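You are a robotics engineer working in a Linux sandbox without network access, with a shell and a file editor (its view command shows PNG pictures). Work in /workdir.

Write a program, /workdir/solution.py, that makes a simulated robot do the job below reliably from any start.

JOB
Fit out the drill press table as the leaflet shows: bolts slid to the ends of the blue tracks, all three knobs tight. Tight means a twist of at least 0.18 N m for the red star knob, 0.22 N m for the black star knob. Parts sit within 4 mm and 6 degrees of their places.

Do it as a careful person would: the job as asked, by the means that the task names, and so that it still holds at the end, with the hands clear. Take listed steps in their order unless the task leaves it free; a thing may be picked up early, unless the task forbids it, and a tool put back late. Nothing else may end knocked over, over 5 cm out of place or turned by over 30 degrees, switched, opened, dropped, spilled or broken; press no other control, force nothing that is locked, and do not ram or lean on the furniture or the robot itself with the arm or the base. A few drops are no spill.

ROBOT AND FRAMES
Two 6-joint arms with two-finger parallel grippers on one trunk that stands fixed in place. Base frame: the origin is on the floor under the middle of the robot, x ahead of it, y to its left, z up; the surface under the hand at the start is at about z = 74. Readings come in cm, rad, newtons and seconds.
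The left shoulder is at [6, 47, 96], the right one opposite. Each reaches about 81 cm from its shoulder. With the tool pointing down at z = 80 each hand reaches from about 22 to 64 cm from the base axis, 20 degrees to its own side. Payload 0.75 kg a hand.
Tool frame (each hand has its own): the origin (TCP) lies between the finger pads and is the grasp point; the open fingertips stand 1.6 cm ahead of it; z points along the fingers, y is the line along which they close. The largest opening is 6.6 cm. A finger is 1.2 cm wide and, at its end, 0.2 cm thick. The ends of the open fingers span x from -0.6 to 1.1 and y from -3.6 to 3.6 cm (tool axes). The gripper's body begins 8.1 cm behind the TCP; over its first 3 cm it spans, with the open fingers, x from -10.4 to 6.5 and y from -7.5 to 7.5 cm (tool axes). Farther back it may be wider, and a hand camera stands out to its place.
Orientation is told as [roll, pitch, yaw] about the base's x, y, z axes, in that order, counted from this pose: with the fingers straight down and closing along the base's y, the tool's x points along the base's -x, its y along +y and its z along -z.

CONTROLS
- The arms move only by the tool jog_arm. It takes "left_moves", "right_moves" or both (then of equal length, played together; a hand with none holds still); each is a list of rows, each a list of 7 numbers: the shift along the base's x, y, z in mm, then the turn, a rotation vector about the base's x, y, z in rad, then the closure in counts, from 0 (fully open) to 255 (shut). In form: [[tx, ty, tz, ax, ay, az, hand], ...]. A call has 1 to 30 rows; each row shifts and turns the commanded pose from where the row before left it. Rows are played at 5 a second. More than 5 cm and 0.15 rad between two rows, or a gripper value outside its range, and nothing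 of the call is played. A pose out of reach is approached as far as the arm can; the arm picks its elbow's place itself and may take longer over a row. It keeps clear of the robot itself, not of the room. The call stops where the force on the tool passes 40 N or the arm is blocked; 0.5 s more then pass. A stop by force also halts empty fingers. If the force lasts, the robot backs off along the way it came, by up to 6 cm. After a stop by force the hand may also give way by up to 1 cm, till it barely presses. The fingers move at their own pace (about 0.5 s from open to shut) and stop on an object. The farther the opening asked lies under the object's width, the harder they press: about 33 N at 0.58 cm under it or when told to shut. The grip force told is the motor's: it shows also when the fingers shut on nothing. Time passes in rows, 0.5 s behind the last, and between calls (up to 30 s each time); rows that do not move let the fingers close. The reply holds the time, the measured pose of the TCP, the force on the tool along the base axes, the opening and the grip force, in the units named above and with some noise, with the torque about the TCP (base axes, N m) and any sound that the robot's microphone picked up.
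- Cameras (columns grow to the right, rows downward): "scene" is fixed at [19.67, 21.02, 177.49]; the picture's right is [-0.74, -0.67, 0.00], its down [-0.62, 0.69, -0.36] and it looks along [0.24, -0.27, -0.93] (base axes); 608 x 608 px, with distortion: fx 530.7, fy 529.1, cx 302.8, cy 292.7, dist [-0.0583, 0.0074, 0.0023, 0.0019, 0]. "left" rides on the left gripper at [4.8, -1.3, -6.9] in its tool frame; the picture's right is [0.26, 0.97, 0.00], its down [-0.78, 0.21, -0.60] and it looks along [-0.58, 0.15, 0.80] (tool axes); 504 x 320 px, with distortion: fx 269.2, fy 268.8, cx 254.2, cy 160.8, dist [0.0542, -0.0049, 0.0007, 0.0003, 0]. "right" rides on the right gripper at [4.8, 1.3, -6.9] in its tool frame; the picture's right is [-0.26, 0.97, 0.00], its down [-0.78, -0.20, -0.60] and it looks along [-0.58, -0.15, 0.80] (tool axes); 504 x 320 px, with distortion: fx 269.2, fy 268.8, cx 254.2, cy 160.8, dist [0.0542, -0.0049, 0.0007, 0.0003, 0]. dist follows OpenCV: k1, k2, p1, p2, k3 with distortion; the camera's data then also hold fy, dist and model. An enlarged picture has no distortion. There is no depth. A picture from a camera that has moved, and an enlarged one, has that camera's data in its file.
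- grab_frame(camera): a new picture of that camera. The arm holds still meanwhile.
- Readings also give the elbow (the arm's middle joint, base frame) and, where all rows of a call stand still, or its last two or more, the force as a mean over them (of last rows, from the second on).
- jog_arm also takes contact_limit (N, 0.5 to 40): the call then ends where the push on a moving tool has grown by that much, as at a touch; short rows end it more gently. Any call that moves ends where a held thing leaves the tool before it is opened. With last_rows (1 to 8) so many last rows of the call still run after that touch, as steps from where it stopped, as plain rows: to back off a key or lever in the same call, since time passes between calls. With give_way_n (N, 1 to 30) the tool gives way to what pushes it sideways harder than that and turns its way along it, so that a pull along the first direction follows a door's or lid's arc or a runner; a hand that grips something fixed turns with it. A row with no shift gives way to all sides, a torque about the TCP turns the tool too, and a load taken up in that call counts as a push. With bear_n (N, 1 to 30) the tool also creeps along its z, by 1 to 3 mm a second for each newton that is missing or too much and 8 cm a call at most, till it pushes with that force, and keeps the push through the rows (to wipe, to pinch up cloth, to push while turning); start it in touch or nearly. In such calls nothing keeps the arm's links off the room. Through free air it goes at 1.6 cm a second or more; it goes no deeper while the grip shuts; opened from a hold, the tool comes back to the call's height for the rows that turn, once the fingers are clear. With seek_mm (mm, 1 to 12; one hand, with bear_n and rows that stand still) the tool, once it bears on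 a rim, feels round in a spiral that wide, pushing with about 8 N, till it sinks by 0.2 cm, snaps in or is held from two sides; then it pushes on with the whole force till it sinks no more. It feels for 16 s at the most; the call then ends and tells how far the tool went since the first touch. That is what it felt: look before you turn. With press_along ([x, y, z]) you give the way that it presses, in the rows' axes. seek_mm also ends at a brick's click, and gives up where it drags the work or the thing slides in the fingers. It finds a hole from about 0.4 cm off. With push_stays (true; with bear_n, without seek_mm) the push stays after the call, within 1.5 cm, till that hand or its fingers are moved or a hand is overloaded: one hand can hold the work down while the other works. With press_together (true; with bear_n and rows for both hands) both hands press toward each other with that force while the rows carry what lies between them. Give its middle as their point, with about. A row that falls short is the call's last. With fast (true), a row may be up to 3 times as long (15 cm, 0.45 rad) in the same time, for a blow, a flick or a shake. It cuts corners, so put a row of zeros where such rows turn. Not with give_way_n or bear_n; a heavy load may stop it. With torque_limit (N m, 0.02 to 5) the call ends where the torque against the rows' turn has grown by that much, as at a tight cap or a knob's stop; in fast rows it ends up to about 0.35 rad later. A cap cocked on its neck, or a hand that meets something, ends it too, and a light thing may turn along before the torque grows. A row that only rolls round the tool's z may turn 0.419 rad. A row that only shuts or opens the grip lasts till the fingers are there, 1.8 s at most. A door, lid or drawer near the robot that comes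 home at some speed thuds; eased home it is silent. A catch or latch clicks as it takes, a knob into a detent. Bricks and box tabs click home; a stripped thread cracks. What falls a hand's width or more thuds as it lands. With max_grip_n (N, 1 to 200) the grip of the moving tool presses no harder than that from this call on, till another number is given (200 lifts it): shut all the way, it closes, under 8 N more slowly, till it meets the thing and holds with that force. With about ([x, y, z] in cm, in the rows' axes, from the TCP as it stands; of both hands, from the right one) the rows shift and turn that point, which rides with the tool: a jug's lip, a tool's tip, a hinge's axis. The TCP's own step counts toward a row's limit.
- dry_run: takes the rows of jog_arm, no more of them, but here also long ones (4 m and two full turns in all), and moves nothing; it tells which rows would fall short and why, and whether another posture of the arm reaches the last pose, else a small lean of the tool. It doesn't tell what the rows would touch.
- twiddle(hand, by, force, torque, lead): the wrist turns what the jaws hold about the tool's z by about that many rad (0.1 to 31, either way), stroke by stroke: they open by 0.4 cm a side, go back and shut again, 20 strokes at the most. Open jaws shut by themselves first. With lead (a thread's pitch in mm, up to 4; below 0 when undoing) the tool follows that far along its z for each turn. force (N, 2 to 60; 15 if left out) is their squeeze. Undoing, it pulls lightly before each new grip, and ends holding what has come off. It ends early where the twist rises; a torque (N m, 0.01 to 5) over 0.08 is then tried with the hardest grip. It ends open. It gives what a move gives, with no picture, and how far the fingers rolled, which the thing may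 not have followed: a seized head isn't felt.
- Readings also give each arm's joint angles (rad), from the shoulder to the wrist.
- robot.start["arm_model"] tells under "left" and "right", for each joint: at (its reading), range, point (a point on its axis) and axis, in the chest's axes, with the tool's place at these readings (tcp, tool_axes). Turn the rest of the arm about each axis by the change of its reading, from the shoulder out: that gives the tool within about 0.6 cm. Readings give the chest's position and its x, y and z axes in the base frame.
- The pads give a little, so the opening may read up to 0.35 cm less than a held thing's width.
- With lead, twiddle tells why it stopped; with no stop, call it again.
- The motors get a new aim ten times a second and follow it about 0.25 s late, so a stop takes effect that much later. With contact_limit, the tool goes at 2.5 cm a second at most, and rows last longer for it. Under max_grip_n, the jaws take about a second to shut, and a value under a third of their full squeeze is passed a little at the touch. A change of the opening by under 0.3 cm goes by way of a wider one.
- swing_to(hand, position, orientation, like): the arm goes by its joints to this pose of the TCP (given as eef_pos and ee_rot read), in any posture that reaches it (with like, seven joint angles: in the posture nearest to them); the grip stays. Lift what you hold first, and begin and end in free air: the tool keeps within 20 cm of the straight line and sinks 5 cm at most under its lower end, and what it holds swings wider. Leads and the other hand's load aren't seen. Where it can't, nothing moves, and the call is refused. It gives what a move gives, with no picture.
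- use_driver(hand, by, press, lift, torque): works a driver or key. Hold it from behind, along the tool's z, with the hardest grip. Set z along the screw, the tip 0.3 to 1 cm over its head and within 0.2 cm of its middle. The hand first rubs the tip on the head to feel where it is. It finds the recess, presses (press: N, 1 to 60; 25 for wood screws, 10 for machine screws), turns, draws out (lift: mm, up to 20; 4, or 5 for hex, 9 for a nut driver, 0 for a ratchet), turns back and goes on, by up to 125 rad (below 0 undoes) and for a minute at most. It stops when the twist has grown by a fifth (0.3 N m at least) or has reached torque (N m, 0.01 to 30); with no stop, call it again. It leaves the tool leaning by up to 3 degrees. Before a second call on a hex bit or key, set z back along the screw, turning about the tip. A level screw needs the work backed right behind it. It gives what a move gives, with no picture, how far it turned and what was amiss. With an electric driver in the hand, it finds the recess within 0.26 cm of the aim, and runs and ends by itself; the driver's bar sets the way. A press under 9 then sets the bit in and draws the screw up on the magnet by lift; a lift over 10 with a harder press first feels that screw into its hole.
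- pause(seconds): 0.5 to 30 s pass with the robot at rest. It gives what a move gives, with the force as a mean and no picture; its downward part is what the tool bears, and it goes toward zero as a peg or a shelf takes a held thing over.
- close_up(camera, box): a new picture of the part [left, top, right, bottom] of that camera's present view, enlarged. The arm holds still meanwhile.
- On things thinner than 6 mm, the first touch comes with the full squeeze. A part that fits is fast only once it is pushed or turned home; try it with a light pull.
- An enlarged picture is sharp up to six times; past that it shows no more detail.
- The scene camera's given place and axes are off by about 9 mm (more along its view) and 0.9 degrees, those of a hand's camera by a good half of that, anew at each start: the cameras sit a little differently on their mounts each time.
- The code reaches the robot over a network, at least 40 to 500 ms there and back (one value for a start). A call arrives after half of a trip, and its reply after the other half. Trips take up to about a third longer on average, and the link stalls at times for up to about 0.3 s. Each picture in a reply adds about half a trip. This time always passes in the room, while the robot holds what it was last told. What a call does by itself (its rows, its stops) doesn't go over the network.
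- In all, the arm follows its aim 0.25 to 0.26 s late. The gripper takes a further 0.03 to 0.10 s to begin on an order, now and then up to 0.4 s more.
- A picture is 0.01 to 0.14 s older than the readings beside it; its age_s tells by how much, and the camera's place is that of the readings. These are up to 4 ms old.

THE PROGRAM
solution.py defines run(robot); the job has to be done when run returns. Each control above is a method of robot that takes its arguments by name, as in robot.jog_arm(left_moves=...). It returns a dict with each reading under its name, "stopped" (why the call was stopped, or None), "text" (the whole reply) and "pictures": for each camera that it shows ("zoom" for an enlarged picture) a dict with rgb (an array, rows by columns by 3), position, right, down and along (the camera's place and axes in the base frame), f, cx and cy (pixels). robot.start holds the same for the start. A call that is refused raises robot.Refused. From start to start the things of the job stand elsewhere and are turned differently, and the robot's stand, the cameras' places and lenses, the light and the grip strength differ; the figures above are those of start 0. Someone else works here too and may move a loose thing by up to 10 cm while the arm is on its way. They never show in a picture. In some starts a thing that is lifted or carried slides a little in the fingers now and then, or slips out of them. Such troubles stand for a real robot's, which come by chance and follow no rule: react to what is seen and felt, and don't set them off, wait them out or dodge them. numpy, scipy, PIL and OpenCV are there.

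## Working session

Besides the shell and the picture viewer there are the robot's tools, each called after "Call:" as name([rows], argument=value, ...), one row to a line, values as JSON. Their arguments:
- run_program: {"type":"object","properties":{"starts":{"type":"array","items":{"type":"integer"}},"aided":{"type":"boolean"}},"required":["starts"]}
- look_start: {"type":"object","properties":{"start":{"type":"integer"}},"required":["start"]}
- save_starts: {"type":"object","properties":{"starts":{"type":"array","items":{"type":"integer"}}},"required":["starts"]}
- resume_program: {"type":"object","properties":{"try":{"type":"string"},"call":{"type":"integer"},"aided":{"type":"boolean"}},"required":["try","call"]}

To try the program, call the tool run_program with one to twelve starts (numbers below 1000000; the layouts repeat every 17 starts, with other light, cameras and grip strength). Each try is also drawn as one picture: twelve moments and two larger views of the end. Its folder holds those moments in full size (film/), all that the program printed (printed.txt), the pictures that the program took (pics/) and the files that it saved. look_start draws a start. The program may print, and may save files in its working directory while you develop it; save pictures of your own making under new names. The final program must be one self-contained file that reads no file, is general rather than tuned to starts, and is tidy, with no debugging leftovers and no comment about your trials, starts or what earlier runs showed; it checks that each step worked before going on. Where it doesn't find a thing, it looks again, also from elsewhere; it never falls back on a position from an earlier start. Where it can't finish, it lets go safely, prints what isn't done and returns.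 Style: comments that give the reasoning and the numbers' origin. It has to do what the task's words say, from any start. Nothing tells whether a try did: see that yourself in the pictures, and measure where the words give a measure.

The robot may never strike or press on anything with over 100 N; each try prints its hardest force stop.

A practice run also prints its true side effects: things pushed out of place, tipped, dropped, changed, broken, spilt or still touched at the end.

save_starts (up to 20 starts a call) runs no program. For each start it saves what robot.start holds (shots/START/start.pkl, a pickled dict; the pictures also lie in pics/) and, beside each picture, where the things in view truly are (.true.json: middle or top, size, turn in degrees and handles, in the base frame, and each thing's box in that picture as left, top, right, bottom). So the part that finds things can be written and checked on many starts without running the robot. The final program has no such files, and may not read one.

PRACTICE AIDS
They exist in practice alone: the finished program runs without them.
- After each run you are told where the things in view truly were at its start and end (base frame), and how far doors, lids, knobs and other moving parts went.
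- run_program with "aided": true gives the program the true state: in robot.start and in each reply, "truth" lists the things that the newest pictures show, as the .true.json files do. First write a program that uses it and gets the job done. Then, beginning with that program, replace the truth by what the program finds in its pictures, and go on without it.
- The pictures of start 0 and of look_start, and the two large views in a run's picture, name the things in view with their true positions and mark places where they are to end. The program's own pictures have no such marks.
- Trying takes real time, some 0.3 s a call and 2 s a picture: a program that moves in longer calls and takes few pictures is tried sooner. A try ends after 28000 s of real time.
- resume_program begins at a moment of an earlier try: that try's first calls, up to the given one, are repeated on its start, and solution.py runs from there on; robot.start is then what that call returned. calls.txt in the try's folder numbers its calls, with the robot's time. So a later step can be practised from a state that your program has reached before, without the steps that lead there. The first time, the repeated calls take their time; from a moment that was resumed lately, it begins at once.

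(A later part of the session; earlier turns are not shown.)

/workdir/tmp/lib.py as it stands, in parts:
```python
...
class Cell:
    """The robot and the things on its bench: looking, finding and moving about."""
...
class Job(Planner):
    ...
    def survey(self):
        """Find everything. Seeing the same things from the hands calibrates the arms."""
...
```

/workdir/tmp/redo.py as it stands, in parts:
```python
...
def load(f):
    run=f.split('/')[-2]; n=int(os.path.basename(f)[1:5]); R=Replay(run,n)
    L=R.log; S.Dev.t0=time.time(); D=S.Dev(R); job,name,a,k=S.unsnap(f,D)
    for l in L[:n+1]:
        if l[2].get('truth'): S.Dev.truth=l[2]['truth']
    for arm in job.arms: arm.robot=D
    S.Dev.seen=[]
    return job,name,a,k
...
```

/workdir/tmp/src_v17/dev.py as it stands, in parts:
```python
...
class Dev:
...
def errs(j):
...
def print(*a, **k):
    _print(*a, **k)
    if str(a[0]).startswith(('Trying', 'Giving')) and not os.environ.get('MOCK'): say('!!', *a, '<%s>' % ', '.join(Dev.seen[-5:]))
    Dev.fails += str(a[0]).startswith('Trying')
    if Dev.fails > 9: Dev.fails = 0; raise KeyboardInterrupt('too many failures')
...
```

```bash
cd /workdir && cat src/k_job.py
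```

```text
# ---------------------------------------------------------------- the job

WRIST = 2.62  # strokes of five sixths of a turn, within the last joint's range of 3.05
TIGHT = 0.4  # N m as read: the task's 0.22, the wrist's friction of up to 0.1, and some to spare


class Job(Planner):
    """The leaflet's steps."""

    def __init__(self, robot):
        super().__init__(robot)
        add, around = self.add, range(0, 360, 15)
        # The table is gripped by the strip between its pocket and its front edge.
        strip = POCKET_Y - POCKET_WIDTH / 2 - TRACK_MOUTH
        self.table = add(Part, "table", TABLE, strip, (0, TRACK_MOUTH + strip / 2, 2.0), 1.55,
                         (0, 180))
        self.board = add(Thing, "hardware board", BOARD)
        self.fence = add(Part, "fence", FENCE, 4.0, (0, 0, 2.6), 1.6, (0, 180), detour=2.0,
                         cants=CANTS)
        self.insert = add(Part, "insert", INSERT, 5.6, (0, 0, 1.1), 0.55, (0, 90, 180, 270))
        self.block = add(Part, "stop block", STOP_BLOCK, 3.6, (0, 0, 3.35), 2.5, (90, 270),
                         cants=CANTS)
        # A knob is held in two opposite hollows, on the axis that the wrist turns about.
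        self.knobs = [add(Knob, name, shape, width, (0, 0, 1.55), 0.75, range(0, 360, 60), side=0)
                      for name, shape, width in [("black knob", BLACK_KNOB, 3.55)] * 2
                      + [("red knob", RED_KNOB, 2.65)]]
        self.bolts = [add(Bolt, "bolt", BOLT, 0.79, (0, 0, 4.6), 3.6, around, opening=2.8,
                          detour=3.0) for _ in range(2)]
        # A washer overhangs its rib on two sides; there the fingers get past it.
        self.washers = [add(Part, "washer", WASHER, 2.4, (0, 0, WASHER_TOP / 2), -0.42,
                            (60, 90, 120, 240, 270, 300), side=0.5, opening=3.8, detour=3.0)
                        for _ in range(2)]
        self.leaflet = add(Thing, "leaflet", LEAFLET)
        self.parts = [*self.bolts, self.insert, self.fence, *self.washers, *self.knobs[:2],
                      self.block, self.knobs[2]]
        self.undone = list(self.parts)
        for parts, places, z in ((self.bolts, BOLT_PLACES, BOLT_SEAT),
                                 (self.washers, WASHER_PLACES, RIB_TOP)):
            for part, x in zip(parts, places):
                part.put(shift(x, 0, z), part.resting(0.1) * (1, 1, 1, 1, 1, 0.5), self.board)

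    def assign_seats(self):
        """Of two like parts, the one that lies farther left goes to the track farther left."""
        def leftward(parts):
            return sorted(parts, key=lambda part: part.pose()[1, 3])

        table, fence = self.table, self.fence
        tracks = np.array([-TRACK_X, TRACK_X]) * (1 if table.pose()[1, 0] > 0 else -1)
        fence_top = TABLE_TOP + FENCE_TOP - CHANNEL_FLOOR  # above a bolt's foot
        free = BOLT_LENGTH - fence_top  # of a bolt, above the fence
        for x, bolt, washer, knob in zip(tracks, leftward(self.bolts), leftward(self.washers),
                                         leftward(self.knobs[:2])):
            bolt.seat = Seat(table, shift(x, FENCE_Y, CHANNEL_FLOOR))
            bolt.entrance = Seat(table, shift(x, TRACK_MOUTH - HEAD_LENGTH / 2 - 0.3,
                                              (CHANNEL_FLOOR + CHANNEL_ROOF - HEAD_HEIGHT) / 2))
            washer.seat = Seat(bolt, shift(z=fence_top), free)
            knob.seat = Seat(bolt, shift(z=fence_top + WASHER_TOP), free - WASHER_TOP, upright=True)
        depth = TABLE_TOP - POCKET_FLOOR
        self.insert.seat = Seat(table, shift(0, POCKET_Y, POCKET_FLOOR), depth, depth)
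        fence.seat = Seat(table, shift(0, FENCE_Y, TABLE_TOP), FENCE_TOP + free)
        # The block's legs meet the fence first, and its bore the stud 0.6 cm later.
        self.block.seat = Seat(fence, shift(STUD_X, 0, FENCE_TOP - BLOCK_ROOF), BLOCK_ROOF,
                               BLOCK_ROOF, trial=1.15)
        block_top = FENCE_TOP + BLOCK_TOP - BLOCK_ROOF
        self.knobs[2].seat = Seat(fence, shift(STUD_X, 0, block_top), STUD_TOP - block_top,
                                  upright=True)

    # ---- getting ready

    def survey(self):
        """Find everything. Seeing the same things from the hands calibrates the arms."""
        for arm in self.arms:
            self.park(arm)
        for arm in self.arms:
            if not any(self.calibrate(arm) for _ in range(3)):
                raise Failed(f"the {arm.side} camera does not show its fingers")
        self.find([self.leaflet], needed=False)
        self.find([self.table, self.board, self.fence, self.insert, self.block, *self.knobs])
        for arm in self.arms:
            own = min((self.fence, self.board),
                      key=lambda thing: norm(thing.pose()[:3, 3] - arm.chain.shoulder))
            for thing in (self.table, own):
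                self.hover(arm, thing)
                picture = arm.picture()
                self.spot(picture, thing)
                for other in self.things:
                    if other.known and not other.parent and other not in (thing, self.leaflet):
                        self.fit(picture, other, 0.65)
        self.assign_seats()

    def place_table(self):
        """Slide the table to where the hands reach its seats, after clearing the way."""
        for _ in range(8):
            way, blocking = self.route()
            if not blocking and not way.any():
                return
            for part in blocking:
                self.set_aside(part, *self.detours(part, way))
            if not blocking:
                self.pull(way)
        raise Failed("the table does not get to its place")

    def pull(self, way):
        """Slide the table along its way, as far as one hand reaches."""
        table = self.table
        places = spread_over(table.pose(), way)
        worst = np.maximum.accumulate(self.holding(table, places), 1)
        if np.isinf(worst[:, :3].min((0, 2))).any():
            return self.hook(way[:7][-1])
        arm, last = self.fetch(table, places, worst - 0.3 * np.arange(len(way))[:, None])
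        if norm(step_of(inv(places[0]) @ table.pose())[:3]) < 1.5:
            poses = spread_over(arm.pose(), way[:last + 1])
            if arm.follow([arm.joints_for(T) for T in poses], 1.5):
                lag = (poses[-1] - arm.pose())[:3, 3]  # the table's drag holds the hand back
                arm.proceed(shift(*lag[:2]) @ poses[-1], 1.5)
        T = table.pose()
        self.let_go(arm, Seat(None, level(*T[:2, 3], BENCH, yaw_of(T))), table.resting(0.7))
        self.hover(arm, table)
        self.spot(arm.picture(), table)

    def hook(self, by):
        """Drag the table with shut fingers in its pocket, when its front strip is out of reach."""
        table = self.table
        arm = self.nearest(table)
        self.hover(arm, table)
        self.spot(arm.picture(), table)
        place = apply(table.pose(), (0, POCKET_Y, POCKET_FLOOR + 0.3))
        poses = np.array([pointing(place, arm.bearing(place), lean) @ shift(*-TIP_ENDS.mean(0))
                          for lean in LEANS])
        strain = arm.chain.strain(poses)
        if np.isinf(strain.min()):
            raise Failed("the table is out of reach")
        T = poses[strain.argmin()]
        arm.grip(0)
        self.travel(arm, shift(z=3) @ T)
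        arm.settle(T, TIP * UP, 0.2)
        table.put(shift(*by) @ table.pose(), table.resting(1.5))
        arm.proceed(shift(*by + 2.3 * unit(by)) @ T, 1.5)  # the fingers start 2.3 cm from the wall
        arm.relax()
        arm.follow(arm.line(shift(z=4) @ arm.pose()), 1.5)
        arm.grip(OPENING)
        self.relocate(table)

    def set_aside(self, part, spots, costs):
        """Set a part down on the best of these spots."""
        table = self.table.pose()
        arm, k = self.fetch(part, shift(z=0.6) @ spots, costs)
        seat = (Seat(self.table, inv(table) @ spots[k]) if spots[k, 2, 3] > BENCH + 1
                else Seat(None, spots[k]))
        self.lower(arm, seat)
        self.let_go(arm, seat, part.resting(0.25))
        self.inspect(arm, part)

    def bring(self, part):
        """Get a part into a hand that can take it to its seat, if need be by a detour."""
        seat = part.entrance or part.seat
        for detours_made in range(3):
            targets = seat.pose(z=seat.entry + 0.5) @ part.turns
            seating = self.seating(part, self.table.pose()[None])[:, 0]
            direct = self.choose(part, targets, seating)[3] - part.detour - 2 * detours_made
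            if direct < 0:
                break
            spots, costs = self.detours(part, np.zeros((1, 3)))
            if direct <= self.choose(part, shift(z=0.6) @ spots, costs)[3]:
                break
            self.set_aside(part, spots, costs)
        return self.fetch(part, targets, seating)[0]

    # ---- the steps

    def feed(self, bolt):
        """Bring a bolt's head into the mouth of its track, and slide it on.

        The head has only 1 mm of play up and down. But its nose fits 3.5 mm deep
        between the lips. So it comes down through them at a slant, which leaves
        3 mm of play, lands on the channel's floor, and goes on from that height.
        """
        arm, seat = self.bring(bolt), bolt.entrance
        facing = self.aim(arm, seat, 0)

        def goal(forward, up):
            return seat.pose(0, forward, up) @ facing @ inv(bolt.local())

        mouth = seat.pose(y=HEAD_LENGTH / 2 + 1.5)[:3, 3]
        self.travel(arm, arm.drawn_in(goal(next(
            (y for y in (-0.7, 2, 4, 6) if arm.sees(goal(y, 4), mouth)), 9), 4)))
        self.watch(arm, seat)
        slant, foot = 0.6, bolt.local()[:3, 3]
        back = UP - slant * self.table.pose()[:3, 1]
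        for landing in (0.68, 0.68, 0.55, 0.85, 0.68):  # the nose is at the mouth at 0.3
            arm.settle(goal(landing - 1.3 * slant, 1.2), foot, 0.1, back=back)
            self.watch(arm, seat, 8)
            depth = -0.4  # the floor is at -0.1; the rest presses on it with 2 N
            arm.glide(goal(landing, -0.1), foot, -0.1 - depth, back)
            for _ in range(2):
                if seat.miss(bolt)[2] > 0.05:  # the arm lags, or the head lies on the lips
                    depth -= min(seat.miss(bolt)[2] + 0.1, 0.35)
                    arm.proceed(goal(landing + 0.2, depth), 0.3)
            if abs(seat.miss(bolt)[2] + 0.1) < 0.25:
                arm.proceed(goal(1.9, depth), 0.5)
                inside = goal(3.5, depth)
                self.watch(arm, seat, 8)
                if seat.miss(bolt)[1] > 1.0 and seat.miss(bolt)[2] < 0.3:  # on the lips: 0.7
                    return self.slide(arm, inside)
            arm.follow(arm.line(arm.drawn_in(goal(-0.5, seat.miss(bolt)[2]))), 1.0)
        raise Failed("the bolt does not go into its track")

    def slide(self, arm, T):
        """Slide the held bolt along its track till the hand is at T, and let it stand there."""
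        bolt = arm.held
        arm.proceed(T)
        short = min(bolt.seat.miss(bolt)[1], 0)
        self.let_go(arm, Seat(self.table, bolt.seat.local @ shift(y=short)),
                    SEATED * (0.5, 3, 1, 3, 3, 3))
        self.inspect(arm, bolt)

    def fit_bolt(self, bolt):
        if not bolt.engaged():
            self.feed(bolt)
        for _ in range(4):
            if not bolt.engaged() or bolt.seated():
                return
            along = self.table.pose()[:3, 1]
            way = np.outer(np.linspace(0, -bolt.seat.miss(bolt)[1], 8), along)
            worst = np.maximum.accumulate(self.holding(bolt, spread_over(bolt.pose(), way)), 1)
            arm, last = self.fetch(bolt, spread_over(bolt.pose(), way),
                                   worst - 0.5 * np.arange(8)[:, None])
            # Aiming 0.6 cm too far presses it home with 3 N, less than slides the table.
            left = (0.6 - bolt.seat.miss(bolt)[1]) * last / 7
            self.slide(arm, shift(*left * along + 0.08 * UP) @ arm.pose())

    def fit_plain(self, part):
        if part.parent in self.arms or not part.seated():
            arm = self.bring(part)
            self.lower(arm, part.seat)
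            self.let_go(arm, part.seat)
            self.inspect(arm, part)

    @staticmethod
    def stroke(arm):
        """Turn the held knob on, to the wrist's end or till it resists. True once it is tight."""
        goal = arm.joints_for(shift(z=-0.1) @ arm.pose())  # it sinks by the thread's pitch
        goal[5] = WRIST
        for _ in range(4):
            if arm.q[5] > WRIST or arm.follow([goal], torque_limit=0.12) and arm.twist() < 0.15:
                break
            # The twist then grows by 1 N m to the radian, and reads up to 0.05 N m off.
            twists = [0.0, 0.0]
            while (arm.q[5] < WRIST + 0.3 and len(twists) < 40
                   and (len(twists) < 7 or max(twists[-2:]) > 0.12)):
                arm.roll(0.04 if twists[-1] < 0.28 else 0.02)
                twists.append(arm.twist())
                # A twist that levels off just short of it means a weak grip slipping round.
                if np.mean(twists[-3:]) > TIGHT or sum(twists[-12:]) / 12 > 0.8 * TIGHT:
                    return True
        return False

    def regrip(self, arm):
        """Let the knob stand on its thread, turn the wrist back, and take it again."""
        knob, seat = arm.held, arm.held.seat
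        height = np.clip(seat.miss(knob)[2], 0, seat.entry)
        self.release(arm, Seat(seat.host, seat.local @ shift(z=height)),
                     SEATED * (1, 1, 5, 2, 2, 3), OPENING)
        arm.roll(-np.round((arm.q[5] + WRIST) / knob.shape.period) * knob.shape.period)
        picture = arm.picture()
        self.spot(picture, self.table)
        if not self.fit(picture, knob, 0.45, np.outer((0, 1), [0.3, 0.3, 0.3, 0.05, 0.05, 0.2]),
                        moved=0.55):
            raise Lost(knob)
        knob.grip = min(np.flatnonzero(~knob.leaning), key=lambda grip: norm(
            arm.miss(knob.pose() @ knob.grips[grip], knob.pad())[3:]))
        # Gripping it a little towards the track's end keeps the bolt there.
        short = seat.on_table()[1, 3] - (inv(self.table.pose()) @ knob.pose())[1, 3]
        goal = (shift(*np.clip(short, 0, 0.15) * self.table.pose()[:3, 1])
                @ knob.pose() @ knob.grips[knob.grip])
        miss = arm.miss(goal, knob.pad())
        if norm(miss[:2]) > 0.12 or abs(miss[2]) > 0.2 or abs(miss[5]) > 0.15:
            arm.settle(goal, knob.pad(), (0.1, 0.1, 0.2), 3)
        if not self.shut(arm, knob):
            raise Lost(knob)

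    def fit_knob(self, knob):
        if knob.engaged():
            here = knob.pose()[None]
            arm = self.fetch(knob, here, self.holding(knob, here, upright=True))[0]
        else:
            arm = self.bring(knob)
            self.lower(arm, knob.seat)
        for _ in range(20):  # twice as many strokes as the thread is long
            if self.stroke(arm):
                break
            self.regrip(arm)
        else:
            raise Failed(f"the {knob.name} does not get tight")
        self.let_go(arm, knob.seat, SEATED * (1, 1, 1, 1, 1, 20))
        self.inspect(arm, knob)

    def fit_part(self, part):
        (self.fit_bolt if part.entrance else
         self.fit_knob if part.seat.upright else self.fit_plain)(part)
        if not part.seated():
            raise Failed(f"the {part.name} does not sit in its place")
        self.undone.remove(part)

    # ---- when a step fails

    def relocate(self, thing):
        """Find a thing again: where it was thought to be, in its seat, or anywhere."""
        before, places = thing.pose(), [Seat(thing.parent, thing.local())]
        if self.recognise(thing):
            if norm((thing.pose() - before)[:3, 3]) < 0.7:
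                thing.least -= 0.08  # it was there all along, and may merely show badly
            return
        if thing.parent:  # what it lies on may have been taken for being where it is not
            self.find(thing.supports()[-1:])
        if isinstance(thing, Part) and thing.origin and thing.seat:
            places.append(thing.seat)
        for place in places[not thing.parent:]:
            thing.put(place.local, thing.resting(0.15), place.host)
            if self.recognise(thing):
                return
        thing.put(places[0].local, thing.resting(0.15), places[0].host)
        self.find([thing])
        if norm((thing.pose() - before)[:3, 3]) < 0.7:
            thing.least -= 0.08

    def recover(self):
        """Let go of what cannot be lifted, and find again whatever is in doubt."""
        self.free_hands()
        for thing in self.things:
            if thing.doubted and thing.parent not in self.arms:
                self.relocate(thing)

    def free_hands(self):
        for arm in self.arms:
            part = arm.held
            if not part:
                arm.grip(OPENING)
            elif part is self.table or part.engaged():
                host = part.seat and part.seat.host
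                self.let_go(arm, Seat(host, inv(host.pose()) @ part.pose() if host
                                      else part.pose()), part.resting(0.3))

    def set_all_aside(self):
        for arm in self.arms:
            if arm.held:
                self.set_aside(arm.held, *self.detours(arm.held, np.zeros((1, 3))))

    def attempt(self, step, *details):
        """Do a step, with up to seven more tries. Every third one begins with a new grip."""
        for failures in range(8):
            try:
                if failures:
                    self.recover()
                if failures in (3, 6):
                    self.set_all_aside()
                return step(*details)
            except Failed as trouble:
                if failures == 7:
                    raise
                print(f"Trying again: {trouble}.")

    def do(self):
        self.attempt(self.survey)
        self.attempt(self.place_table)
        for part in self.parts:
            self.attempt(self.fit_part, part)

    def withdraw(self):
        """Set down whatever a hand still holds, and fold both arms."""
        with contextlib.suppress(Failed, self.robot.Refused):
            self.free_hands()
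            self.set_all_aside()
        for arm in self.arms:
            with contextlib.suppress(Failed, self.robot.Refused):
                self.park(arm)


def run(robot):
    job = Job(robot)
    try:
        job.do()
    except (Failed, robot.Refused) as trouble:
        print(f"Giving up: {trouble}.")
    job.withdraw()
    print("Not done: " + ", ".join(part.name for part in job.undone) if job.undone
          else "All parts are in place and the knobs are tight.")
```

```bash
cd /workdir && cat src/dev.py; cat tmp/ed.py tmp/tr.sh tmp/redo.py tmp/t2.py tmp/mockall.sh; ls runs | tail -20
```

```text
# ================================================================ development only
import ctypes, gzip, os, pickle, sys, threading, time, traceback, types
np.set_printoptions(precision=2, suppress=True, linewidth=200)
LIMIT = 2900; TRUTH = {}
class Dev:
    n = 0; fails = 0; shares = []; seen = []; log = []; truth = {}; pics = 0; t0 = 0; t = 0; k = 0
    def __init__(s, robot):
        s.r = robot; s.start = robot.start; s.Refused = robot.Refused; s.keep('start', {}, robot.start)
    def keep(s, name, kw, r):
        d = {k: v for k, v in r.items() if k not in ('pictures', 'text')}
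        if r.get('stopped') or name not in ('jog_arm', 'grab_frame', 'close_up', 'start', 'swing_to'):
            note('   #%d %s %s' % (Dev.n, name, ' | '.join(l for l in r['text'].split('\n') if not l.startswith(('left_', 'right_', 'chest', 't:')) and 'joints allow' not in l)))
        else:
            for l in r['text'].split('\n'):
                if 'sound' in l or 'heard' in l: note('   #%d %s' % (Dev.n, l))
        Dev.t = r.get('t', Dev.t); Dev.log.append((name, kw, d))
        if r.get('truth'):
            Dev.truth = r['truth']
            for t in r['truth']: TRUTH[t['name'], tuple(t['centre'])] = t
    def __getattr__(s, name):
        def call(**kw):
            if time.time() - Dev.t0 > LIMIT: raise KeyboardInterrupt('watchdog')
            Dev.n += 1; Dev.pics += name in ('grab_frame', 'close_up')
            r = getattr(s.r, name)(**kw); s.keep(name, kw, r); return r
        return call
def note(*a):
    if os.environ.get('MOCK') or os.environ.get('NOSNAP'): print(*a, flush=True)
    else:
        with open('trace.txt', 'a') as f: print(*a, file=f)
def say(*a): note('[%d t%.0f]' % (Dev.n, Dev.t), *a)
def true_of(name):
    return [(t['centre'], t['yaw'], t['tilt']) for t in Dev.truth if name in t['name']]
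def overlay(picture, thing, others, label):
    back = inv(picture.camera.pose())
    scene = [(t.shape, back @ t.pose(), t.pose()[2, :3]) for t in {thing, *others} if t.known]
    e = Edges(picture, thing.shape, back @ thing.pose(), scene)
    if not hasattr(picture, 'vis'):
        picture.vis = np.ascontiguousarray(np.clip(picture.rgb[..., ::-1], 0, 255).astype(np.uint8)); Dev.k += 1; picture.tag = '%04d_%d' % (Dev.n, Dev.k % 10); picture.line = 0
    if len(e.points):
        e.scan(3); off, ok = e.pick(np.zeros(len(e.points)), 1.5)
        for q, o in zip(e.pixels, ok): cv2.circle(picture.vis, tuple(np.rint(q * 16).astype(int).tolist()), 14, (0, 255, 0) if o else (255, 0, 255), -1, cv2.LINE_AA, 4)
    picture.line += 1
    cv2.putText(picture.vis, label, (3, picture.vis.shape[0] + 8 - 13 * picture.line), 0, 0.42, (0, 255, 255), 1)
    cv2.imwrite('o%s.jpg' % picture.tag, picture.vis, [1, 88])
_align = align
def align(picture, thing, others, *a, **k):
    r = _align(picture, thing, others, *a, **k); Dev.shares.append('%s %.2f' % (thing.name[:5], r[0] or -1))
    return r
_fit = Cell.fit
def fit(self, picture, thing, *a, **k):
    Dev.shares = []; r = _fit(self, picture, thing, *a, **k); Dev.seen.append(' '.join(Dev.shares[:1] + [s.split()[-1] for s in Dev.shares[1:]]))
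    if not os.environ.get('MOCK') and any('-1' not in s for s in Dev.shares): overlay(picture, thing, self.scenery(), Dev.seen[-1] + ' %s' % r)
    return r
Cell.fit = fit
_confirm = Cell.confirm
def confirm(self, eye, picture, thing, *a):
    Dev.shares = []; r = _confirm(self, eye, picture, thing, *a); note('   confirm %s %s %s %.2f' % (thing.name, a[0][:2, 3], ' '.join(s.split()[-1] for s in Dev.shares), r[0])); return r
Cell.confirm = confirm
def truth_for(thing):
    key = {'table': 'press table', 'black knob': 'black', 'red knob': 'red star', 'fence': 'cherry fence'}.get(thing.name, thing.name)
    c = apply(thing.pose(), thing.shape.high[2] / 2 * UP); ts = [t for t in Dev.truth if key in t['name']]
    return min(ts, key=lambda t: norm(c - t['centre'])) if ts else None
def versus(job, part):
    """Belief and truth of a part in the table's axes."""
    T = inv(job.table.pose()) @ part.pose(); c = apply(T, part.shape.high[2] / 2 * UP)
    s = '%s bel %s y%.0f t%.1f' % (part.name, c, np.degrees(yaw_of(T)), np.degrees(np.arccos(min(1, T[2, 2]))))
    a, b = truth_for(part), truth_for(job.table)
    if a and b:
        B = level(*b['centre'][:2], BENCH, yaw_of(job.table.pose()) + np.clip(wrap(np.radians(b['yaw']) - yaw_of(job.table.pose())), -1, 1) * (abs(wrap(np.radians(b['yaw']) - yaw_of(job.table.pose()))) > .02))
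        s += ' | true-bel %s y%.0f tilt %s' % (apply(inv(B), a['centre']) - c, np.degrees(wrap(np.radians(a['yaw'] - b['yaw']) - yaw_of(T), part.shape.period)), a['tilt'])
    return s
def named_shapes():
    return {**{k: v for k, v in globals().items() if isinstance(v, Shape)}}
def register():
    m = types.ModuleType('solution'); m.__dict__.update(globals()); sys.modules['solution'] = m
    for v in list(globals().values()):
        if isinstance(v, type) and v.__module__ == __name__: v.__module__ = 'solution'
def snap(job, name, a, k):
    if os.environ.get('MOCK') or os.environ.get('NOSNAP'): return
    names = {id(v): n for n, v in named_shapes().items()}
    class P(pickle.Pickler):
        def persistent_id(s, o):
            if isinstance(o, Shape): return ('shape', names.get(id(o)))
            if isinstance(o, Dev): return ('robot',)
            if isinstance(o, dict) and 'stopped' in o: return ('reply', pickle.dumps({k: v for k, v in o.items() if k not in ('pictures', 'arm_model')}))
            if isinstance(o, np.ndarray) and o.ndim == 3 and o.size > 300000: return ('rgb', getattr(o, 'shape'))
    with gzip.open('s%04d_%s.pkl' % (Dev.n, name), 'wb', 1) as f: P(f).dump((job, name, a, k, Dev.n, Dev.pics))
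def unsnap(path, robot):
    class U(pickle.Unpickler):
        def persistent_load(s, p):
            return named_shapes().get(p[1]) if p[0] == 'shape' else robot if p[0] == 'robot' else pickle.loads(p[1]) if p[0] == 'reply' else None
        def find_class(s, module, name):
            return globals()[name] if module == 'solution' else super().find_class(module, name)
    job, name, a, k, Dev.n, Dev.pics = U(gzip.open(path)).load()
    for arm in job.arms: arm.note(arm.reply) if 0 else refresh(arm)
    return job, name, a, k
def refresh(arm):
    if not hasattr(arm, 'jaws'): arm.jaws = arm.fingers[0]; arm.jaws.name = 'fingers'; arm.jaws.put(np.eye(4), np.zeros(6), arm)
    arm.jaws.shape = jaws_shape(round(arm.gap, 2))
def trace(cls, name, after=None, before=None):
    f = getattr(cls, name)
    def g(self, *a, **k):
        if not any(isinstance(x, Picture) for x in a): snap(self, name, a, k)
        if before: say(name, before(self, *a, **k))
        r = f(self, *a, **k)
        if after: say(name, after(self, r, *a, **k), '<%s>' % ', '.join(Dev.seen[-5:])); Dev.seen = []
        return r
    setattr(cls, name, g)
def errs(j):
    out = []
    for t in j.things:
        if not t.known or t.parent: continue
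        key = {'table': 'press table', 'black knob': 'black', 'red knob': 'red star', 'fence': 'cherry fence'}.get(t.name, t.name)
        ts = [x for x in TRUTH.values() if key in x['name']]; P = t.pose()
        if ts and t.name != 'leaflet':
            x = min(ts, key=lambda x: norm(P[:2, 3] - x['centre'][:2])); out.append('%s %.1f/%.0f' % (t.name[:3], norm(P[:2, 3] - x['centre'][:2]), np.degrees(wrap(yaw_of(P) - np.radians(x['yaw']), t.shape.period))))
    return ' '.join(out) + ' leaf %s' % j.leaflet.known + ' off ' + ' '.join(str(np.rint(j.belief.x[a.offsets] * 1e3).astype(int)) for a in j.arms)
trace(Job, 'calibrate', lambda j, r, arm: '%s %s' % (r, j.belief.x[arm.camera.own][:3])); trace(Job, 'recognise', lambda j, r, t: '%s %s' % (t.name, r))
trace(Job, 'recover', before=lambda j: 'doubted %s' % [t.name for t in j.things if t.doubted]); trace(Job, 'hook', lambda j, r, by: errs(j)); trace(Job, 'relocate', lambda j, r, t: versus(j, t))
for _n in ('fit_bolt', 'fit_plain', 'fit_knob', 'place_table'): trace(Job, _n)
trace(Job, 'survey', lambda j, r: errs(j))
trace(Job, 'route', lambda j, r: '%s %s' % (r[0][-1], [t.name for t in r[1]]))
trace(Job, 'grasp', lambda j, r, arm, part: '%s %s %s gap %.2f lean %.0f miss %s' % (arm.side, part.name, r, arm.gap, np.degrees(np.arccos(-arm.pose()[2, 2])), arm.miss(part.pose() @ part.grips[part.grip], part.pad())[:3]))
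trace(Job, 'watch', lambda j, r, arm, seat, *a: 'miss %s %s hand %s F %s %s' % (seat.miss(arm.held)[:3], np.degrees(seat.miss(arm.held)[3:]).round(), apply(arm.held.local(), arm.held.middle) - arm.held.pad(), np.round(arm.reply[arm.side + '_force']), versus(j, arm.held).split('|')[-1]))
trace(Job, 'inspect', lambda j, r, arm, part: '%s %s %s' % (part.seated(), part.seat.miss(part)[:3], versus(j, part)))
trace(Job, 'set_aside', lambda j, r, part, *a: versus(j, part))
trace(Job, 'pull', lambda j, r, way: errs(j))
trace(Job, 'regrip', lambda j, r, arm: '%s off %s %s' % (arm.held.seat.miss(arm.held)[:3], apply(arm.held.local(), arm.held.middle) - arm.held.pad(), versus(j, arm.held).split('|')[-1]))
_roll = Arm.roll
def roll(arm, by, *a):
    r = _roll(arm, by, *a)
    if by > 0: say('  tighten q6 %.3f tw %.2f gap %.2f' % (arm.q[5], arm.twist(), arm.gap))
    return r
Arm.roll = roll
_print = print
def print(*a, **k):
    _print(*a, **k)
    if str(a[0]).startswith(('Trying', 'Giving')) and not os.environ.get('MOCK'): say('!!', *a, '<%s>' % ', '.join(Dev.seen[-5:]))
    Dev.fails += str(a[0]).startswith('Trying')
    if Dev.fails > 9: Dev.fails = 0; raise KeyboardInterrupt('too many failures')
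def guarded(main):
    def run(robot):
        register(); Dev.t0 = time.time(); me = threading.get_ident(); done = threading.Event()
        def dog():
            last = -1
            while not done.wait(120):
                if Dev.n == last or time.time() - Dev.t0 > LIMIT + 60:
                    print('WATCHDOG', flush=True)
                    ctypes.pythonapi.PyThreadState_SetAsyncExc(ctypes.c_ulong(me), ctypes.py_object(KeyboardInterrupt))
                    if not done.wait(60): os._exit(3)
                last = Dev.n
        threading.Thread(target=dog, daemon=True).start()
        try: main(Dev(robot))
        except BaseException as e:
            m = '%r at %s' % (e, ' '.join('%s:%d' % (f.name, f.lineno) for f in traceback.extract_tb(e.__traceback__) if f.name != 'g')); print(m); say(m)
        finally:
            done.set(); print('end; pictures', Dev.pics, 'cpu %.0f real %.0f' % (time.process_time(), time.time() - Dev.t0)); pickle.dump(Dev.log, open('log.pkl', 'wb'))
    return run
def resumed(robot):
    import base64, io
    job, name, a, k = unsnap(io.BytesIO(base64.b64decode(SNAP)), robot)
    for arm in job.arms: arm.robot = robot; arm.reply = robot.start
    return job, name, a, k
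def sub(f,a,b):
    s=open('/workdir/src/'+f).read(); assert a in s,(f,a[:70]); open('/workdir/src/'+f,'w').write(s.replace(a,b,1))
def between(f,a,b,new):
    s=open('/workdir/src/'+f).read(); i=s.index(a); j=s.index(b,i+1) if b else len(s); open('/workdir/src/'+f,'w').write(s[:i]+new+s[j:])
#!/bin/bash
# tr.sh run from to : compact trace
grep -v "confirm" /workdir/runs/$1/trace.txt | awk -v a=$2 -v b=$3 '{n=$1; gsub(/[\[#]/,"",n); if (n+0>=a && n+0<=b) print}' | sed 's/  */ /g; s/\[ /[/g; s/true-bel //; s/ \]/]/g' | cut -c1-${4:-200}
"""Re-run recorded steps with the present code: redo.py run glob [slip]"""
import sys,os,glob,re; os.environ['NOSNAP']='1'; sys.path[:0]=['/workdir','/workdir/tmp']
import solution as S, numpy as np, time
from replay import Replay, End
out='/workdir/tmp/w'; os.chdir(out)
def load(f):
    run=f.split('/')[-2]; n=int(os.path.basename(f)[1:5]); R=Replay(run,n)
    L=R.log; S.Dev.t0=time.time(); D=S.Dev(R); job,name,a,k=S.unsnap(f,D)
    for l in L[:n+1]:
        if l[2].get('truth'): S.Dev.truth=l[2]['truth']
    for arm in job.arms: arm.robot=D
    S.Dev.seen=[]
    return job,name,a,k
if __name__=='__main__':
    for f in glob.glob('o*.jpg'): os.remove(f)
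    for pat in sys.argv[1:]:
        for f in sorted(glob.glob('/workdir/runs/'+pat)):
            job,name,a,k=load(f)
            if name=='watch' and os.environ.get('SLIP'): a=(a[0],a[1],float(os.environ['SLIP']),*a[3:])
            try: getattr(job,name)(*a,**k)
            except (S.Failed,End) as e: print(f[-30:],repr(e),S.Dev.seen)
import sys; sys.path[:0]=['/workdir/tmp']
from redo import *
from replay import picture
job,name,a,k=load('/workdir/runs/017_start41/s0092_recover.pkl')
b=job.belief; sd=np.sqrt(np.diag(b.P))
print('cam',b.x[job.camera.own]*[1,1,1,1e3,1e3,1e3],sd[job.camera.own]*[1,1,1,1e3,1e3,1e3])
for arm in job.arms: print(arm.side,b.x[arm.offsets]*1e3,sd[arm.offsets]*1e3)
print(S.errs(job)); print([(t.name,t.pose()[:3,3]) for t in job.things if not t.parent])
R=job.robot.r; arm=job.arms[1]
p=S.Picture(picture(R.files[92]),arm.camera); arm.moved_to(p.read@S.inv(arm.mount)); p.cover([arm.jaws])
print(p.rgb[60,300],p.rgb[250,330],p.rgb[130,20])
for sl in (0.04,0.8,2,4):
    P=b.P.copy(); job.table.loosen(job.table.resting(sl)); r=S.align(p,job.table,job.scenery()); x0=b.x; print(sl,r[0],job.table.pose(r[1])[:3,3],r[1][arm.offsets]*1e3); b.P=P
b.x,b.P=r[1:]; S.overlay(p,job.table,job.scenery(),'x'); print(p.tag)
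cd /workdir/tmp/w; L=${@:-$(seq 0 16)}
echo $L | tr ' ' '\n' | OMP_NUM_THREADS=1 xargs -P2 -I{} sh -c 'timeout 250 python3 ../mockrun.py {} > m{}.txt 2>&1'
for n in $L; do echo "$n: aside: $(grep '] set_aside' m$n.txt | awk '{print $5}' | tr '\n' ' ') pulls $(grep -c ' pull ' m$n.txt) leans $(grep '] grasp' m$n.txt | sed 's/.*grasp \(.\)[a-z]* \(..\).*lean \([0-9]*\).*/\1\2\3/' | tr '\n' ' ') $(grep 'Giving\|Error' m$n.txt | tail -1) $(tail -1 m$n.txt | cut -d' ' -f1,2)"; done
013_start2
013_start5
013_start7
014_start1
014_start2
014_start3
014_start5
015_start5
016_start23
016_start25
016_start28
016_start3
016_start30
016_start4
017_start29
017_start34
017_start35
017_start37
017_start40
017_start41
```

```bash
cd /workdir && head -60 runs/017_start41/trace.txt | cut -c1-220; cat runs/017_start41/printed.txt | head -20
```

```text
[10 t22] calibrate True [ 0.11 -0.09 -0.38] <finge 1.00, finge 1.00>
[15 t29] calibrate True [-0.16 -0.27  0.45] <finge 1.00, finge 1.00>
   confirm leaflet [69.  -7.5] 0.79 -1.00 1.27
   confirm leaflet [69.  -4.5] 0.51 -1.00 0.90
   confirm leaflet [69.  0.] 0.24 -1.00 0.00
   confirm leaflet [ 69.5 -20. ] 0.25 -1.00 0.00
   confirm table [57.   0.5] 0.64 0.42 1.56
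   confirm hardware board [ 60. -28.] 0.76 0.58 1.66
   confirm fence [49.5 20. ] 0.52 0.01 0.22 0.01 0.00
   confirm fence [54.5 21. ] 0.27 0.36 0.17 0.01 0.00
   confirm fence [59. 34.] 0.07 0.01 0.08 0.01 0.00
   confirm fence [63.  43.5] 0.05 0.01 0.05 0.01 0.00
   confirm insert [59.  41.5] 0.99 1.94
   confirm stop block [67. 32.] 1.00 1.93
   confirm black knob [ 46.  -34.5] 0.93 1.78
   confirm black knob [ 46.  -34.5] 0.02 0.00
   confirm black knob [ 34.5 -29.5] 0.12 0.00
   confirm black knob [32.5  3.5] -1.00 0.00
   confirm black knob [ 33.  -47.5] -1.00 0.00
   confirm red knob [ 44.  -17.5] 0.93 1.86
   confirm fence [43.5 20.5] 0.63 0.01 0.79 0.01 0.00
   confirm fence [40.  19.5] 0.34 0.39 0.28 0.01 0.00
   confirm fence [37.  19.5] 0.31 0.01 0.29 0.01 0.00
   confirm fence [32.5 23.5] 0.01 0.01 0.11 0.01 0.00
   confirm black knob [ 47.5 -15.5] -1.00 0.00
   confirm black knob [28.5 28. ] -1.00 0.00
   confirm black knob [38.5 39. ] -1.00 0.00
   confirm black knob [35.5 10.5] -1.00 0.00
   confirm black knob [ 45.  -11.5] 0.21 0.00
   confirm fence [39.5 20. ] 0.71 0.01 0.52 0.17 0.00
   confirm fence [46.  21.5] 0.04 0.01 0.86 0.58 1.50
   confirm black knob [28.   0.5] -1.00 0.00
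   confirm black knob [46. 31.] -1.00 0.00
   confirm black knob [ 51.  -16.5] 0.16 0.00
   confirm black knob [ 58.5 -17.5] 0.07 0.00
   confirm black knob [71. 20.] -1.00 0.00
   confirm black knob [71.  39.5] -1.00 0.00
   confirm black knob [58.  52.5] -1.00 0.00
   confirm black knob [70.5 34. ] -1.00 0.00
   confirm black knob [42.  45.5] -1.00 0.00
   confirm black knob [42.  40.5] -1.00 0.00
   confirm black knob [56.5 35. ] 0.06 0.00
   confirm black knob [67.5 46.5] -1.00 0.00
   confirm black knob [53.5 60.5] 0.16 0.00
   confirm black knob [44. 61.] 0.11 0.00
   confirm black knob [49. 54.] -1.00 0.00
   confirm black knob [49. 49.] -1.00 0.00
   confirm black knob [ 32.5 -30. ] 0.87 1.67
[92 t222] !! Trying again: the table is not where it was. <stop  -1.00, black -1.00, black -1.00, red k -1.00, table 0.35 0.34>
[92 t222] recover doubted ['table']
[101 t247] recognise table True <black -1.00, black -1.00, red k -1.00, table 0.35 0.34, table 0.90>
[101 t247] relocate table bel [-0.   0.   1.2] y0 t0.0 | true-bel [ 0. -0. -0.] y0 tilt 0 <>
[109 t263] calibrate True [ 0.11 -0.13 -0.37] <finge 1.00, finge 1.00>
[114 t269] calibrate True [-0.17 -0.26  0.44] <finge 1.00, finge 1.00>
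   confirm leaflet [72. -6.] 0.79 -1.00 1.26
   confirm leaflet [72.  -3.5] 0.79 -1.00 1.27
   confirm leaflet [72.   2.5] 0.23 -1.00 0.00
   confirm leaflet [ 72.5 -18.5] 0.23 -1.00 0.00
   confirm table [56.  2.] 0.63 0.40 1.56
   confirm hardware board [ 59.5 -26.5] 0.76 0.58 1.66
Trying again: the table is not where it was.
Trying again: the fence is not where it was.
Trying again: the hardware board is not where it was.
Trying again: the fence is not where it was.
Trying again: the hardware board is not where it was.
Trying again: the hardware board is not where it was.
Trying again: the hardware board is not where it was.
Trying again: the red knob is not where it was.
Trying again: the red knob is not where it was.
Trying again: the red knob is not where it was.
KeyboardInterrupt('too many failures') at run:2406 run:2248 do:2231 attempt:2227 print:2393
end; pictures 242 cpu 538 real 1442
```

```bash
cd /workdir && cat tmp/replay.py; ls runs/017_start41 | head -80 | tr '\n' ' '; ls shots | tr '\n' ' '; ls tmp
```

```text
"""A robot that serves a run's logged replies, from any call on."""
import pickle,json,glob,os,sys,numpy as np
from PIL import Image
def picture(f):
    d=json.load(open(f[:-4]+'.json')); d['rgb']=np.array(Image.open(f).convert('RGB')); return d
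class End(BaseException): pass
class Replay:
    class Refused(Exception): pass
    def __init__(s,run,at=0):
        s.dir=glob.glob('/workdir/runs/%s'%run)[0]; s.log=pickle.load(open(s.dir+'/log.pkl','rb')); s.i=at
        fs=sorted(glob.glob(s.dir+'/pics/*.png'),key=lambda f:int(os.path.basename(f).split('_')[0]))
        s.start=dict(s.log[0][2],text='',pictures={k:picture(s.dir+'/pics/000_%s.png'%k) for k in ('left','right','scene')})
        s.files=dict(zip([i for i,l in enumerate(s.log) if l[0] in ('grab_frame','close_up')],fs[3:]))
    def __getattr__(s,name):
        def call(**kw):
            if name in ('grab_frame','close_up'):
                nxt=[i for i in s.files if i>s.i]
                if not nxt: raise End()
                s.i=nxt[0]; return dict(s.log[s.i][2],text='',pictures={'zoom' if name=='close_up' else kw['camera']:picture(s.files[s.i])})
            if s.i+1>=len(s.log): raise End()
            if s.i+1 not in s.files: s.i+=1
            j=s.i
            while j in s.files: j-=1
            return dict(s.log[j][2],text='')
        return call
if __name__=='__main__':
    run=sys.argv[1]; R=Replay(run); src=open(R.dir+'/solution.py').read().split('# ================================================================ development only')[0]
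    os.chdir(R.dir); g={'__name__':'sol'}; exec(src+open('/workdir/src/dev.py').read().replace("pickle.dump(Dev.log, open('log.pkl', 'wb'))","pass"),g); g['guarded'](g['run'])(R)
calls.txt film film.png log.pkl o0007_1.jpg o0009_2.jpg o0012_3.jpg o0014_4.jpg o0083_5.jpg o0086_6.jpg o0092_7.jpg o0101_8.jpg o0106_9.jpg o0108_0.jpg o0111_1.jpg o0113_2.jpg o0129_3.jpg o0132_4.jpg o0137_5.jpg o0140_6.jpg o0162_7.jpg o0164_8.jpg o0167_9.jpg o0169_0.jpg o0191_1.jpg o0194_2.jpg o0200_3.jpg o0203_4.jpg o0208_5.jpg o0211_6.jpg o0216_7.jpg o0218_8.jpg o0221_9.jpg o0223_0.jpg o0239_1.jpg o0242_2.jpg o0247_3.jpg o0251_4.jpg o0253_5.jpg o0256_6.jpg o0258_7.jpg o0284_8.jpg o0287_9.jpg o0293_0.jpg o0296_1.jpg o0301_2.jpg o0304_3.jpg o0309_4.jpg o0311_5.jpg o0314_6.jpg o0316_7.jpg o0342_8.jpg o0345_9.jpg o0351_0.jpg o0354_1.jpg o0359_2.jpg o0362_3.jpg o0367_4.jpg o0369_5.jpg o0372_6.jpg o0374_7.jpg o0390_8.jpg o0393_9.jpg o0399_0.jpg o0402_1.jpg o0407_2.jpg o0410_3.jpg o0415_4.jpg o0417_5.jpg o0420_6.jpg o0422_7.jpg o0438_8.jpg o0441_9.jpg o0447_0.jpg o0450_1.jpg pics printed.txt s0000_survey.pkl s0005_calibrate.pkl s0010_calibrate.pkl 0 1 10 11 12 13 14 15 16 2 3 4 5 6 7 8 9 a.png
an1.py
an10.py
an2.py
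an3.py
an4.py
an5.py
an6.py
an7.py
an8.py
an9.py
b.png
bench.py
cal.pkl
case.py
cases
cases.py
crop.py
det.py
diag.py
e1.py
e2.py
e3.py
e4.py
ed.py
fing.py
fing2.py
fing3.py
fit.py
fits.pkl
fits2.pkl
held.py
ik2.py
ik3.py
ik4.py
ikfit.py
ilc.py
ilc2.py
jdata.py
jp2.py
jp3.py
jplot.py
jseq.py
kin.py
knob.py
knob2.py
lag2.py
lagfit.py
lay.py
leaf.py
lg.py
lib.py
m.png
main.py
mock.py
mock0.py
mockall.sh
mockall.txt
mockrun.py
mont.py
moves.py
off.py
parts.py
parts2.py
parts3.py
path.py
pl.py
plan.py
plat.py
qchk.py
r5.txt
r9.txt
rect.py
redo.py
replay.py
seq.py
sets.pkl
src_v10
src_v11
src_v12
src_v16
src_v17
stud.py
t.py
t1.py
t2.py
tele.py
teleall.sh
tr.sh
tw.py
v.png
vis0.py
vis1.py
w
worst.py
```

```bash
cd /workdir && cat > tmp/t3.py <<'E'
import sys; sys.path[:0]=['/workdir/tmp']
from redo import *
job,name,a,k=load('/workdir/runs/017_start41/s0000_survey.pkl')
oc=S.Cell.search
def search(self,eye,survey,things,support=None):
    was=[t.known for t in things]
    oc(self,eye,survey,things,support)
    b=self.belief; sd=np.sqrt(abs(np.diag(b.P)))
    if was!=[t.known for t in things]:
        print('FOUND',[t.name for t,w in zip(things,was) if t.known and not w], 'cam',b.x[job.camera.own]*[1,1,1,1e3,1e3,1e3],sd[job.camera.own]*[1,1,1,1e3,1e3,1e3], np.linalg.eigvalsh(b.P).min())
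        print('    ',S.errs(job))
S.Cell.search=lambda s,e,v,th,su=None:[search(s,e,v,[t],su) for t in th]
of=S.Cell.fit
def fit(self,p,t,*a,**k):
    r=of(self,p,t,*a,**k); b=self.belief
    if r and t.name!='fingers': print('fit',t.name,S.Dev.seen[-1],b.x[job.camera.own]*[1,1,1,1e3,1e3,1e3],S.errs(job),np.linalg.eigvalsh(b.P).min())
    return r
S.Cell.fit=fit
try: job.survey()
except BaseException as e: print(repr(e))
E
timeout 500 python3 tmp/t3.py | grep -v "confirm.* 0.00$" | cut -c1-250; python3 - <<'E'
import json
d=json.load(open('/workdir/runs/017_start41/pics/000_scene.json')); print(d)
E
```

```text
[10 t22] calibrate True [ 0.11 -0.09 -0.38] <finge 1.00, finge 1.00>
[15 t29] calibrate True [-0.16 -0.27  0.45] <finge 1.00, finge 1.00>
   confirm leaflet [69.  -7.5] 0.79 -1.00 1.27
   confirm leaflet [69.  -4.5] 0.51 -1.00 0.90
FOUND ['leaflet'] cam [-0.04  0.21 -0.29 31.68  1.74 -1.5 ] [ 0.88  0.87  0.57  7.7   5.43 15.08] -9.076156970401805e-18
      leaf True off [0 0 0 0 0 0] [0 0 0 0 0 0]
   confirm table [57.   0.5] 0.64 0.42 1.56
FOUND ['table'] cam [-0.01 -0.23 -2.15  4.62 -1.96 -0.34] [ 0.86  0.85  0.28  3.45  4.78 14.92] -9.076156970401805e-18
     tab 1.0/0 leaf True off [0 0 0 0 0 0] [0 0 0 0 0 0]
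   confirm hardware board [ 60. -28.] 0.76 0.58 1.66
FOUND ['hardware board'] cam [-0.04 -0.37 -2.21  3.09  0.77 -1.45] [ 0.84  0.83  0.27  3.28  4.29 14.7 ] -9.076156970401805e-18
     tab 0.9/0 har 1.2/1 leaf True off [0 0 0 0 0 0] [0 0 0 0 0 0]
   confirm insert [59.  41.5] 0.99 1.94
FOUND ['insert'] cam [ 0.06 -0.52 -2.38  1.43 -3.91  1.21] [ 0.83  0.81  0.24  2.78  3.8  14.36] -9.076156970401805e-18
     tab 1.1/0 har 1.3/0 ins 1.0/1 leaf True off [0 0 0 0 0 0] [0 0 0 0 0 0]
   confirm stop block [67. 32.] 1.00 1.93
FOUND ['stop block'] cam [ 0.08 -0.72 -2.6  -2.6  -2.85  2.19] [ 0.81  0.8   0.22  2.08  3.61 14.09] -9.076156970401805e-18
     tab 0.8/0 har 1.0/0 ins 0.8/1 sto 0.9/0 leaf True off [0 0 0 0 0 0] [0 0 0 0 0 0]
   confirm black knob [ 46.  -34.5] 0.93 1.78
FOUND ['black knob'] cam [ 0.02 -0.95 -2.8  -5.78 -0.54  1.18] [ 0.8   0.78  0.21  1.84  3.53 13.93] -9.076156970401805e-18
     tab 0.6/0 har 0.7/0 ins 0.6/1 sto 0.6/0 bla 0.6/1 leaf True off [0 0 0 0 0 0] [0 0 0 0 0 0]
   confirm red knob [ 44.  -17.5] 0.93 1.86
FOUND ['red knob'] cam [ 0.   -1.13 -2.89 -7.59 -0.11  0.84] [ 0.79  0.76  0.2   1.75  3.5  13.85] -9.076156970401805e-18
     tab 0.6/0 har 0.7/0 ins 0.5/1 sto 0.6/0 bla 0.5/1 red 0.5/0 leaf True off [0 0 0 0 0 0] [0 0 0 0 0 0]
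   confirm fence [46.  21.5] 0.04 0.01 0.86 0.58 1.50
FOUND ['fence'] cam [ 0.   -1.13 -2.89 -7.59 -0.11  0.84] [ 0.79  0.76  0.2   1.75  3.5  13.85] -3.8097430506741726e-17
     tab 0.6/0 har 0.7/0 fen 1.4/-6 ins 0.5/1 sto 0.6/0 bla 0.5/1 red 0.5/0 leaf True off [ 19   2   4 -38  31  67] [0 0 0 0 0 0]
   confirm black knob [ 32.5 -30. ] 0.87 1.67
FOUND ['black knob'] cam [ 0.   -1.13 -2.89 -7.59 -0.11  0.84] [ 0.79  0.76  0.2   1.75  3.5  13.85] -1.2230974568939936e-16
     tab 0.6/0 har 0.7/0 fen 1.4/-6 ins 0.5/1 sto 0.6/0 bla 0.5/1 bla 1.6/0 red 0.5/0 leaf True off [ 19   2   4 -38  31  67] [  0  -4  -5  70  48 -15]
fit table table 0.90 [-2.07 -2.32 -2.59 -7.66  5.52 26.03] tab 2.3/-1 har 1.9/-1 fen 2.1/-1 ins 3.0/-1 sto 2.8/-1 bla 1.9/-0 bla 1.6/0 red 2.1/-1 leaf True off [ 46  -2   2 -14 -27  15] [  0  -4  -5  70  48 -15] -1.5260548410678495e-16
fit fence fence 0.96 [-1.52 -2.57 -2.52 -7.48 -0.56  0.22] tab 2.7/0 har 2.9/0 fen 2.6/0 ins 2.6/1 sto 2.8/0 bla 2.7/1 bla 1.6/0 red 2.6/0 leaf True off [ 48  -9  16  -6 -32 -13] [  0  -4  -5  70  48 -15] -9.025718646223137e-17
fit fence fence 0.60 0.79 [-1.37 -2.71 -2.48 -7.25 -0.55  0.06] tab 2.8/0 har 2.9/0 fen 2.1/1 ins 2.6/1 sto 2.8/0 bla 2.7/1 bla 1.6/0 red 2.7/0 leaf True off [ 49  -7  10 -10 -35 -12] [  0  -4  -5  70  48 -15] -1.460547716251818e-16
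fit table table 0.90 [ -0.94  -2.99  -2.41  -7.28  -3.87 -14.1 ] tab 3.0/1 har 3.5/1 fen 2.5/2 ins 2.5/2 sto 2.8/1 bla 3.3/2 bla 1.6/0 red 3.0/1 leaf True off [ 51  -2  -9 -15 -23 -23] [  0  -4  -5  70  48 -15] -1.0437382337940816e-16
fit insert inser 1.00 [ -0.85  -2.99  -2.42  -7.31  -4.37 -16.34] tab 3.0/1 har 3.6/1 fen 2.5/2 ins 2.5/2 sto 2.8/1 bla 3.4/2 bla 1.6/0 red 3.1/1 leaf True off [ 51  -1 -11 -14 -22 -22] [  0  -4  -5  70  48 -15] -4.250255736625615e-17
Lost('the table is not where it was')
{'position': [19.32, -2.76, 179.85], 'right': [0.0367, -0.9993, 0.0], 'down': [-0.9714, -0.0356, -0.2346], 'along': [0.2345, 0.0086, -0.9721], 'f': 554.8, 'cx': 302.8, 'cy': 292.7, 'fy': 553.1, 'dist': [-0.0583, 0.0074, 0.0023, 0.0019, 0], 'model': 'radial', 'age_s': 0.049}
```

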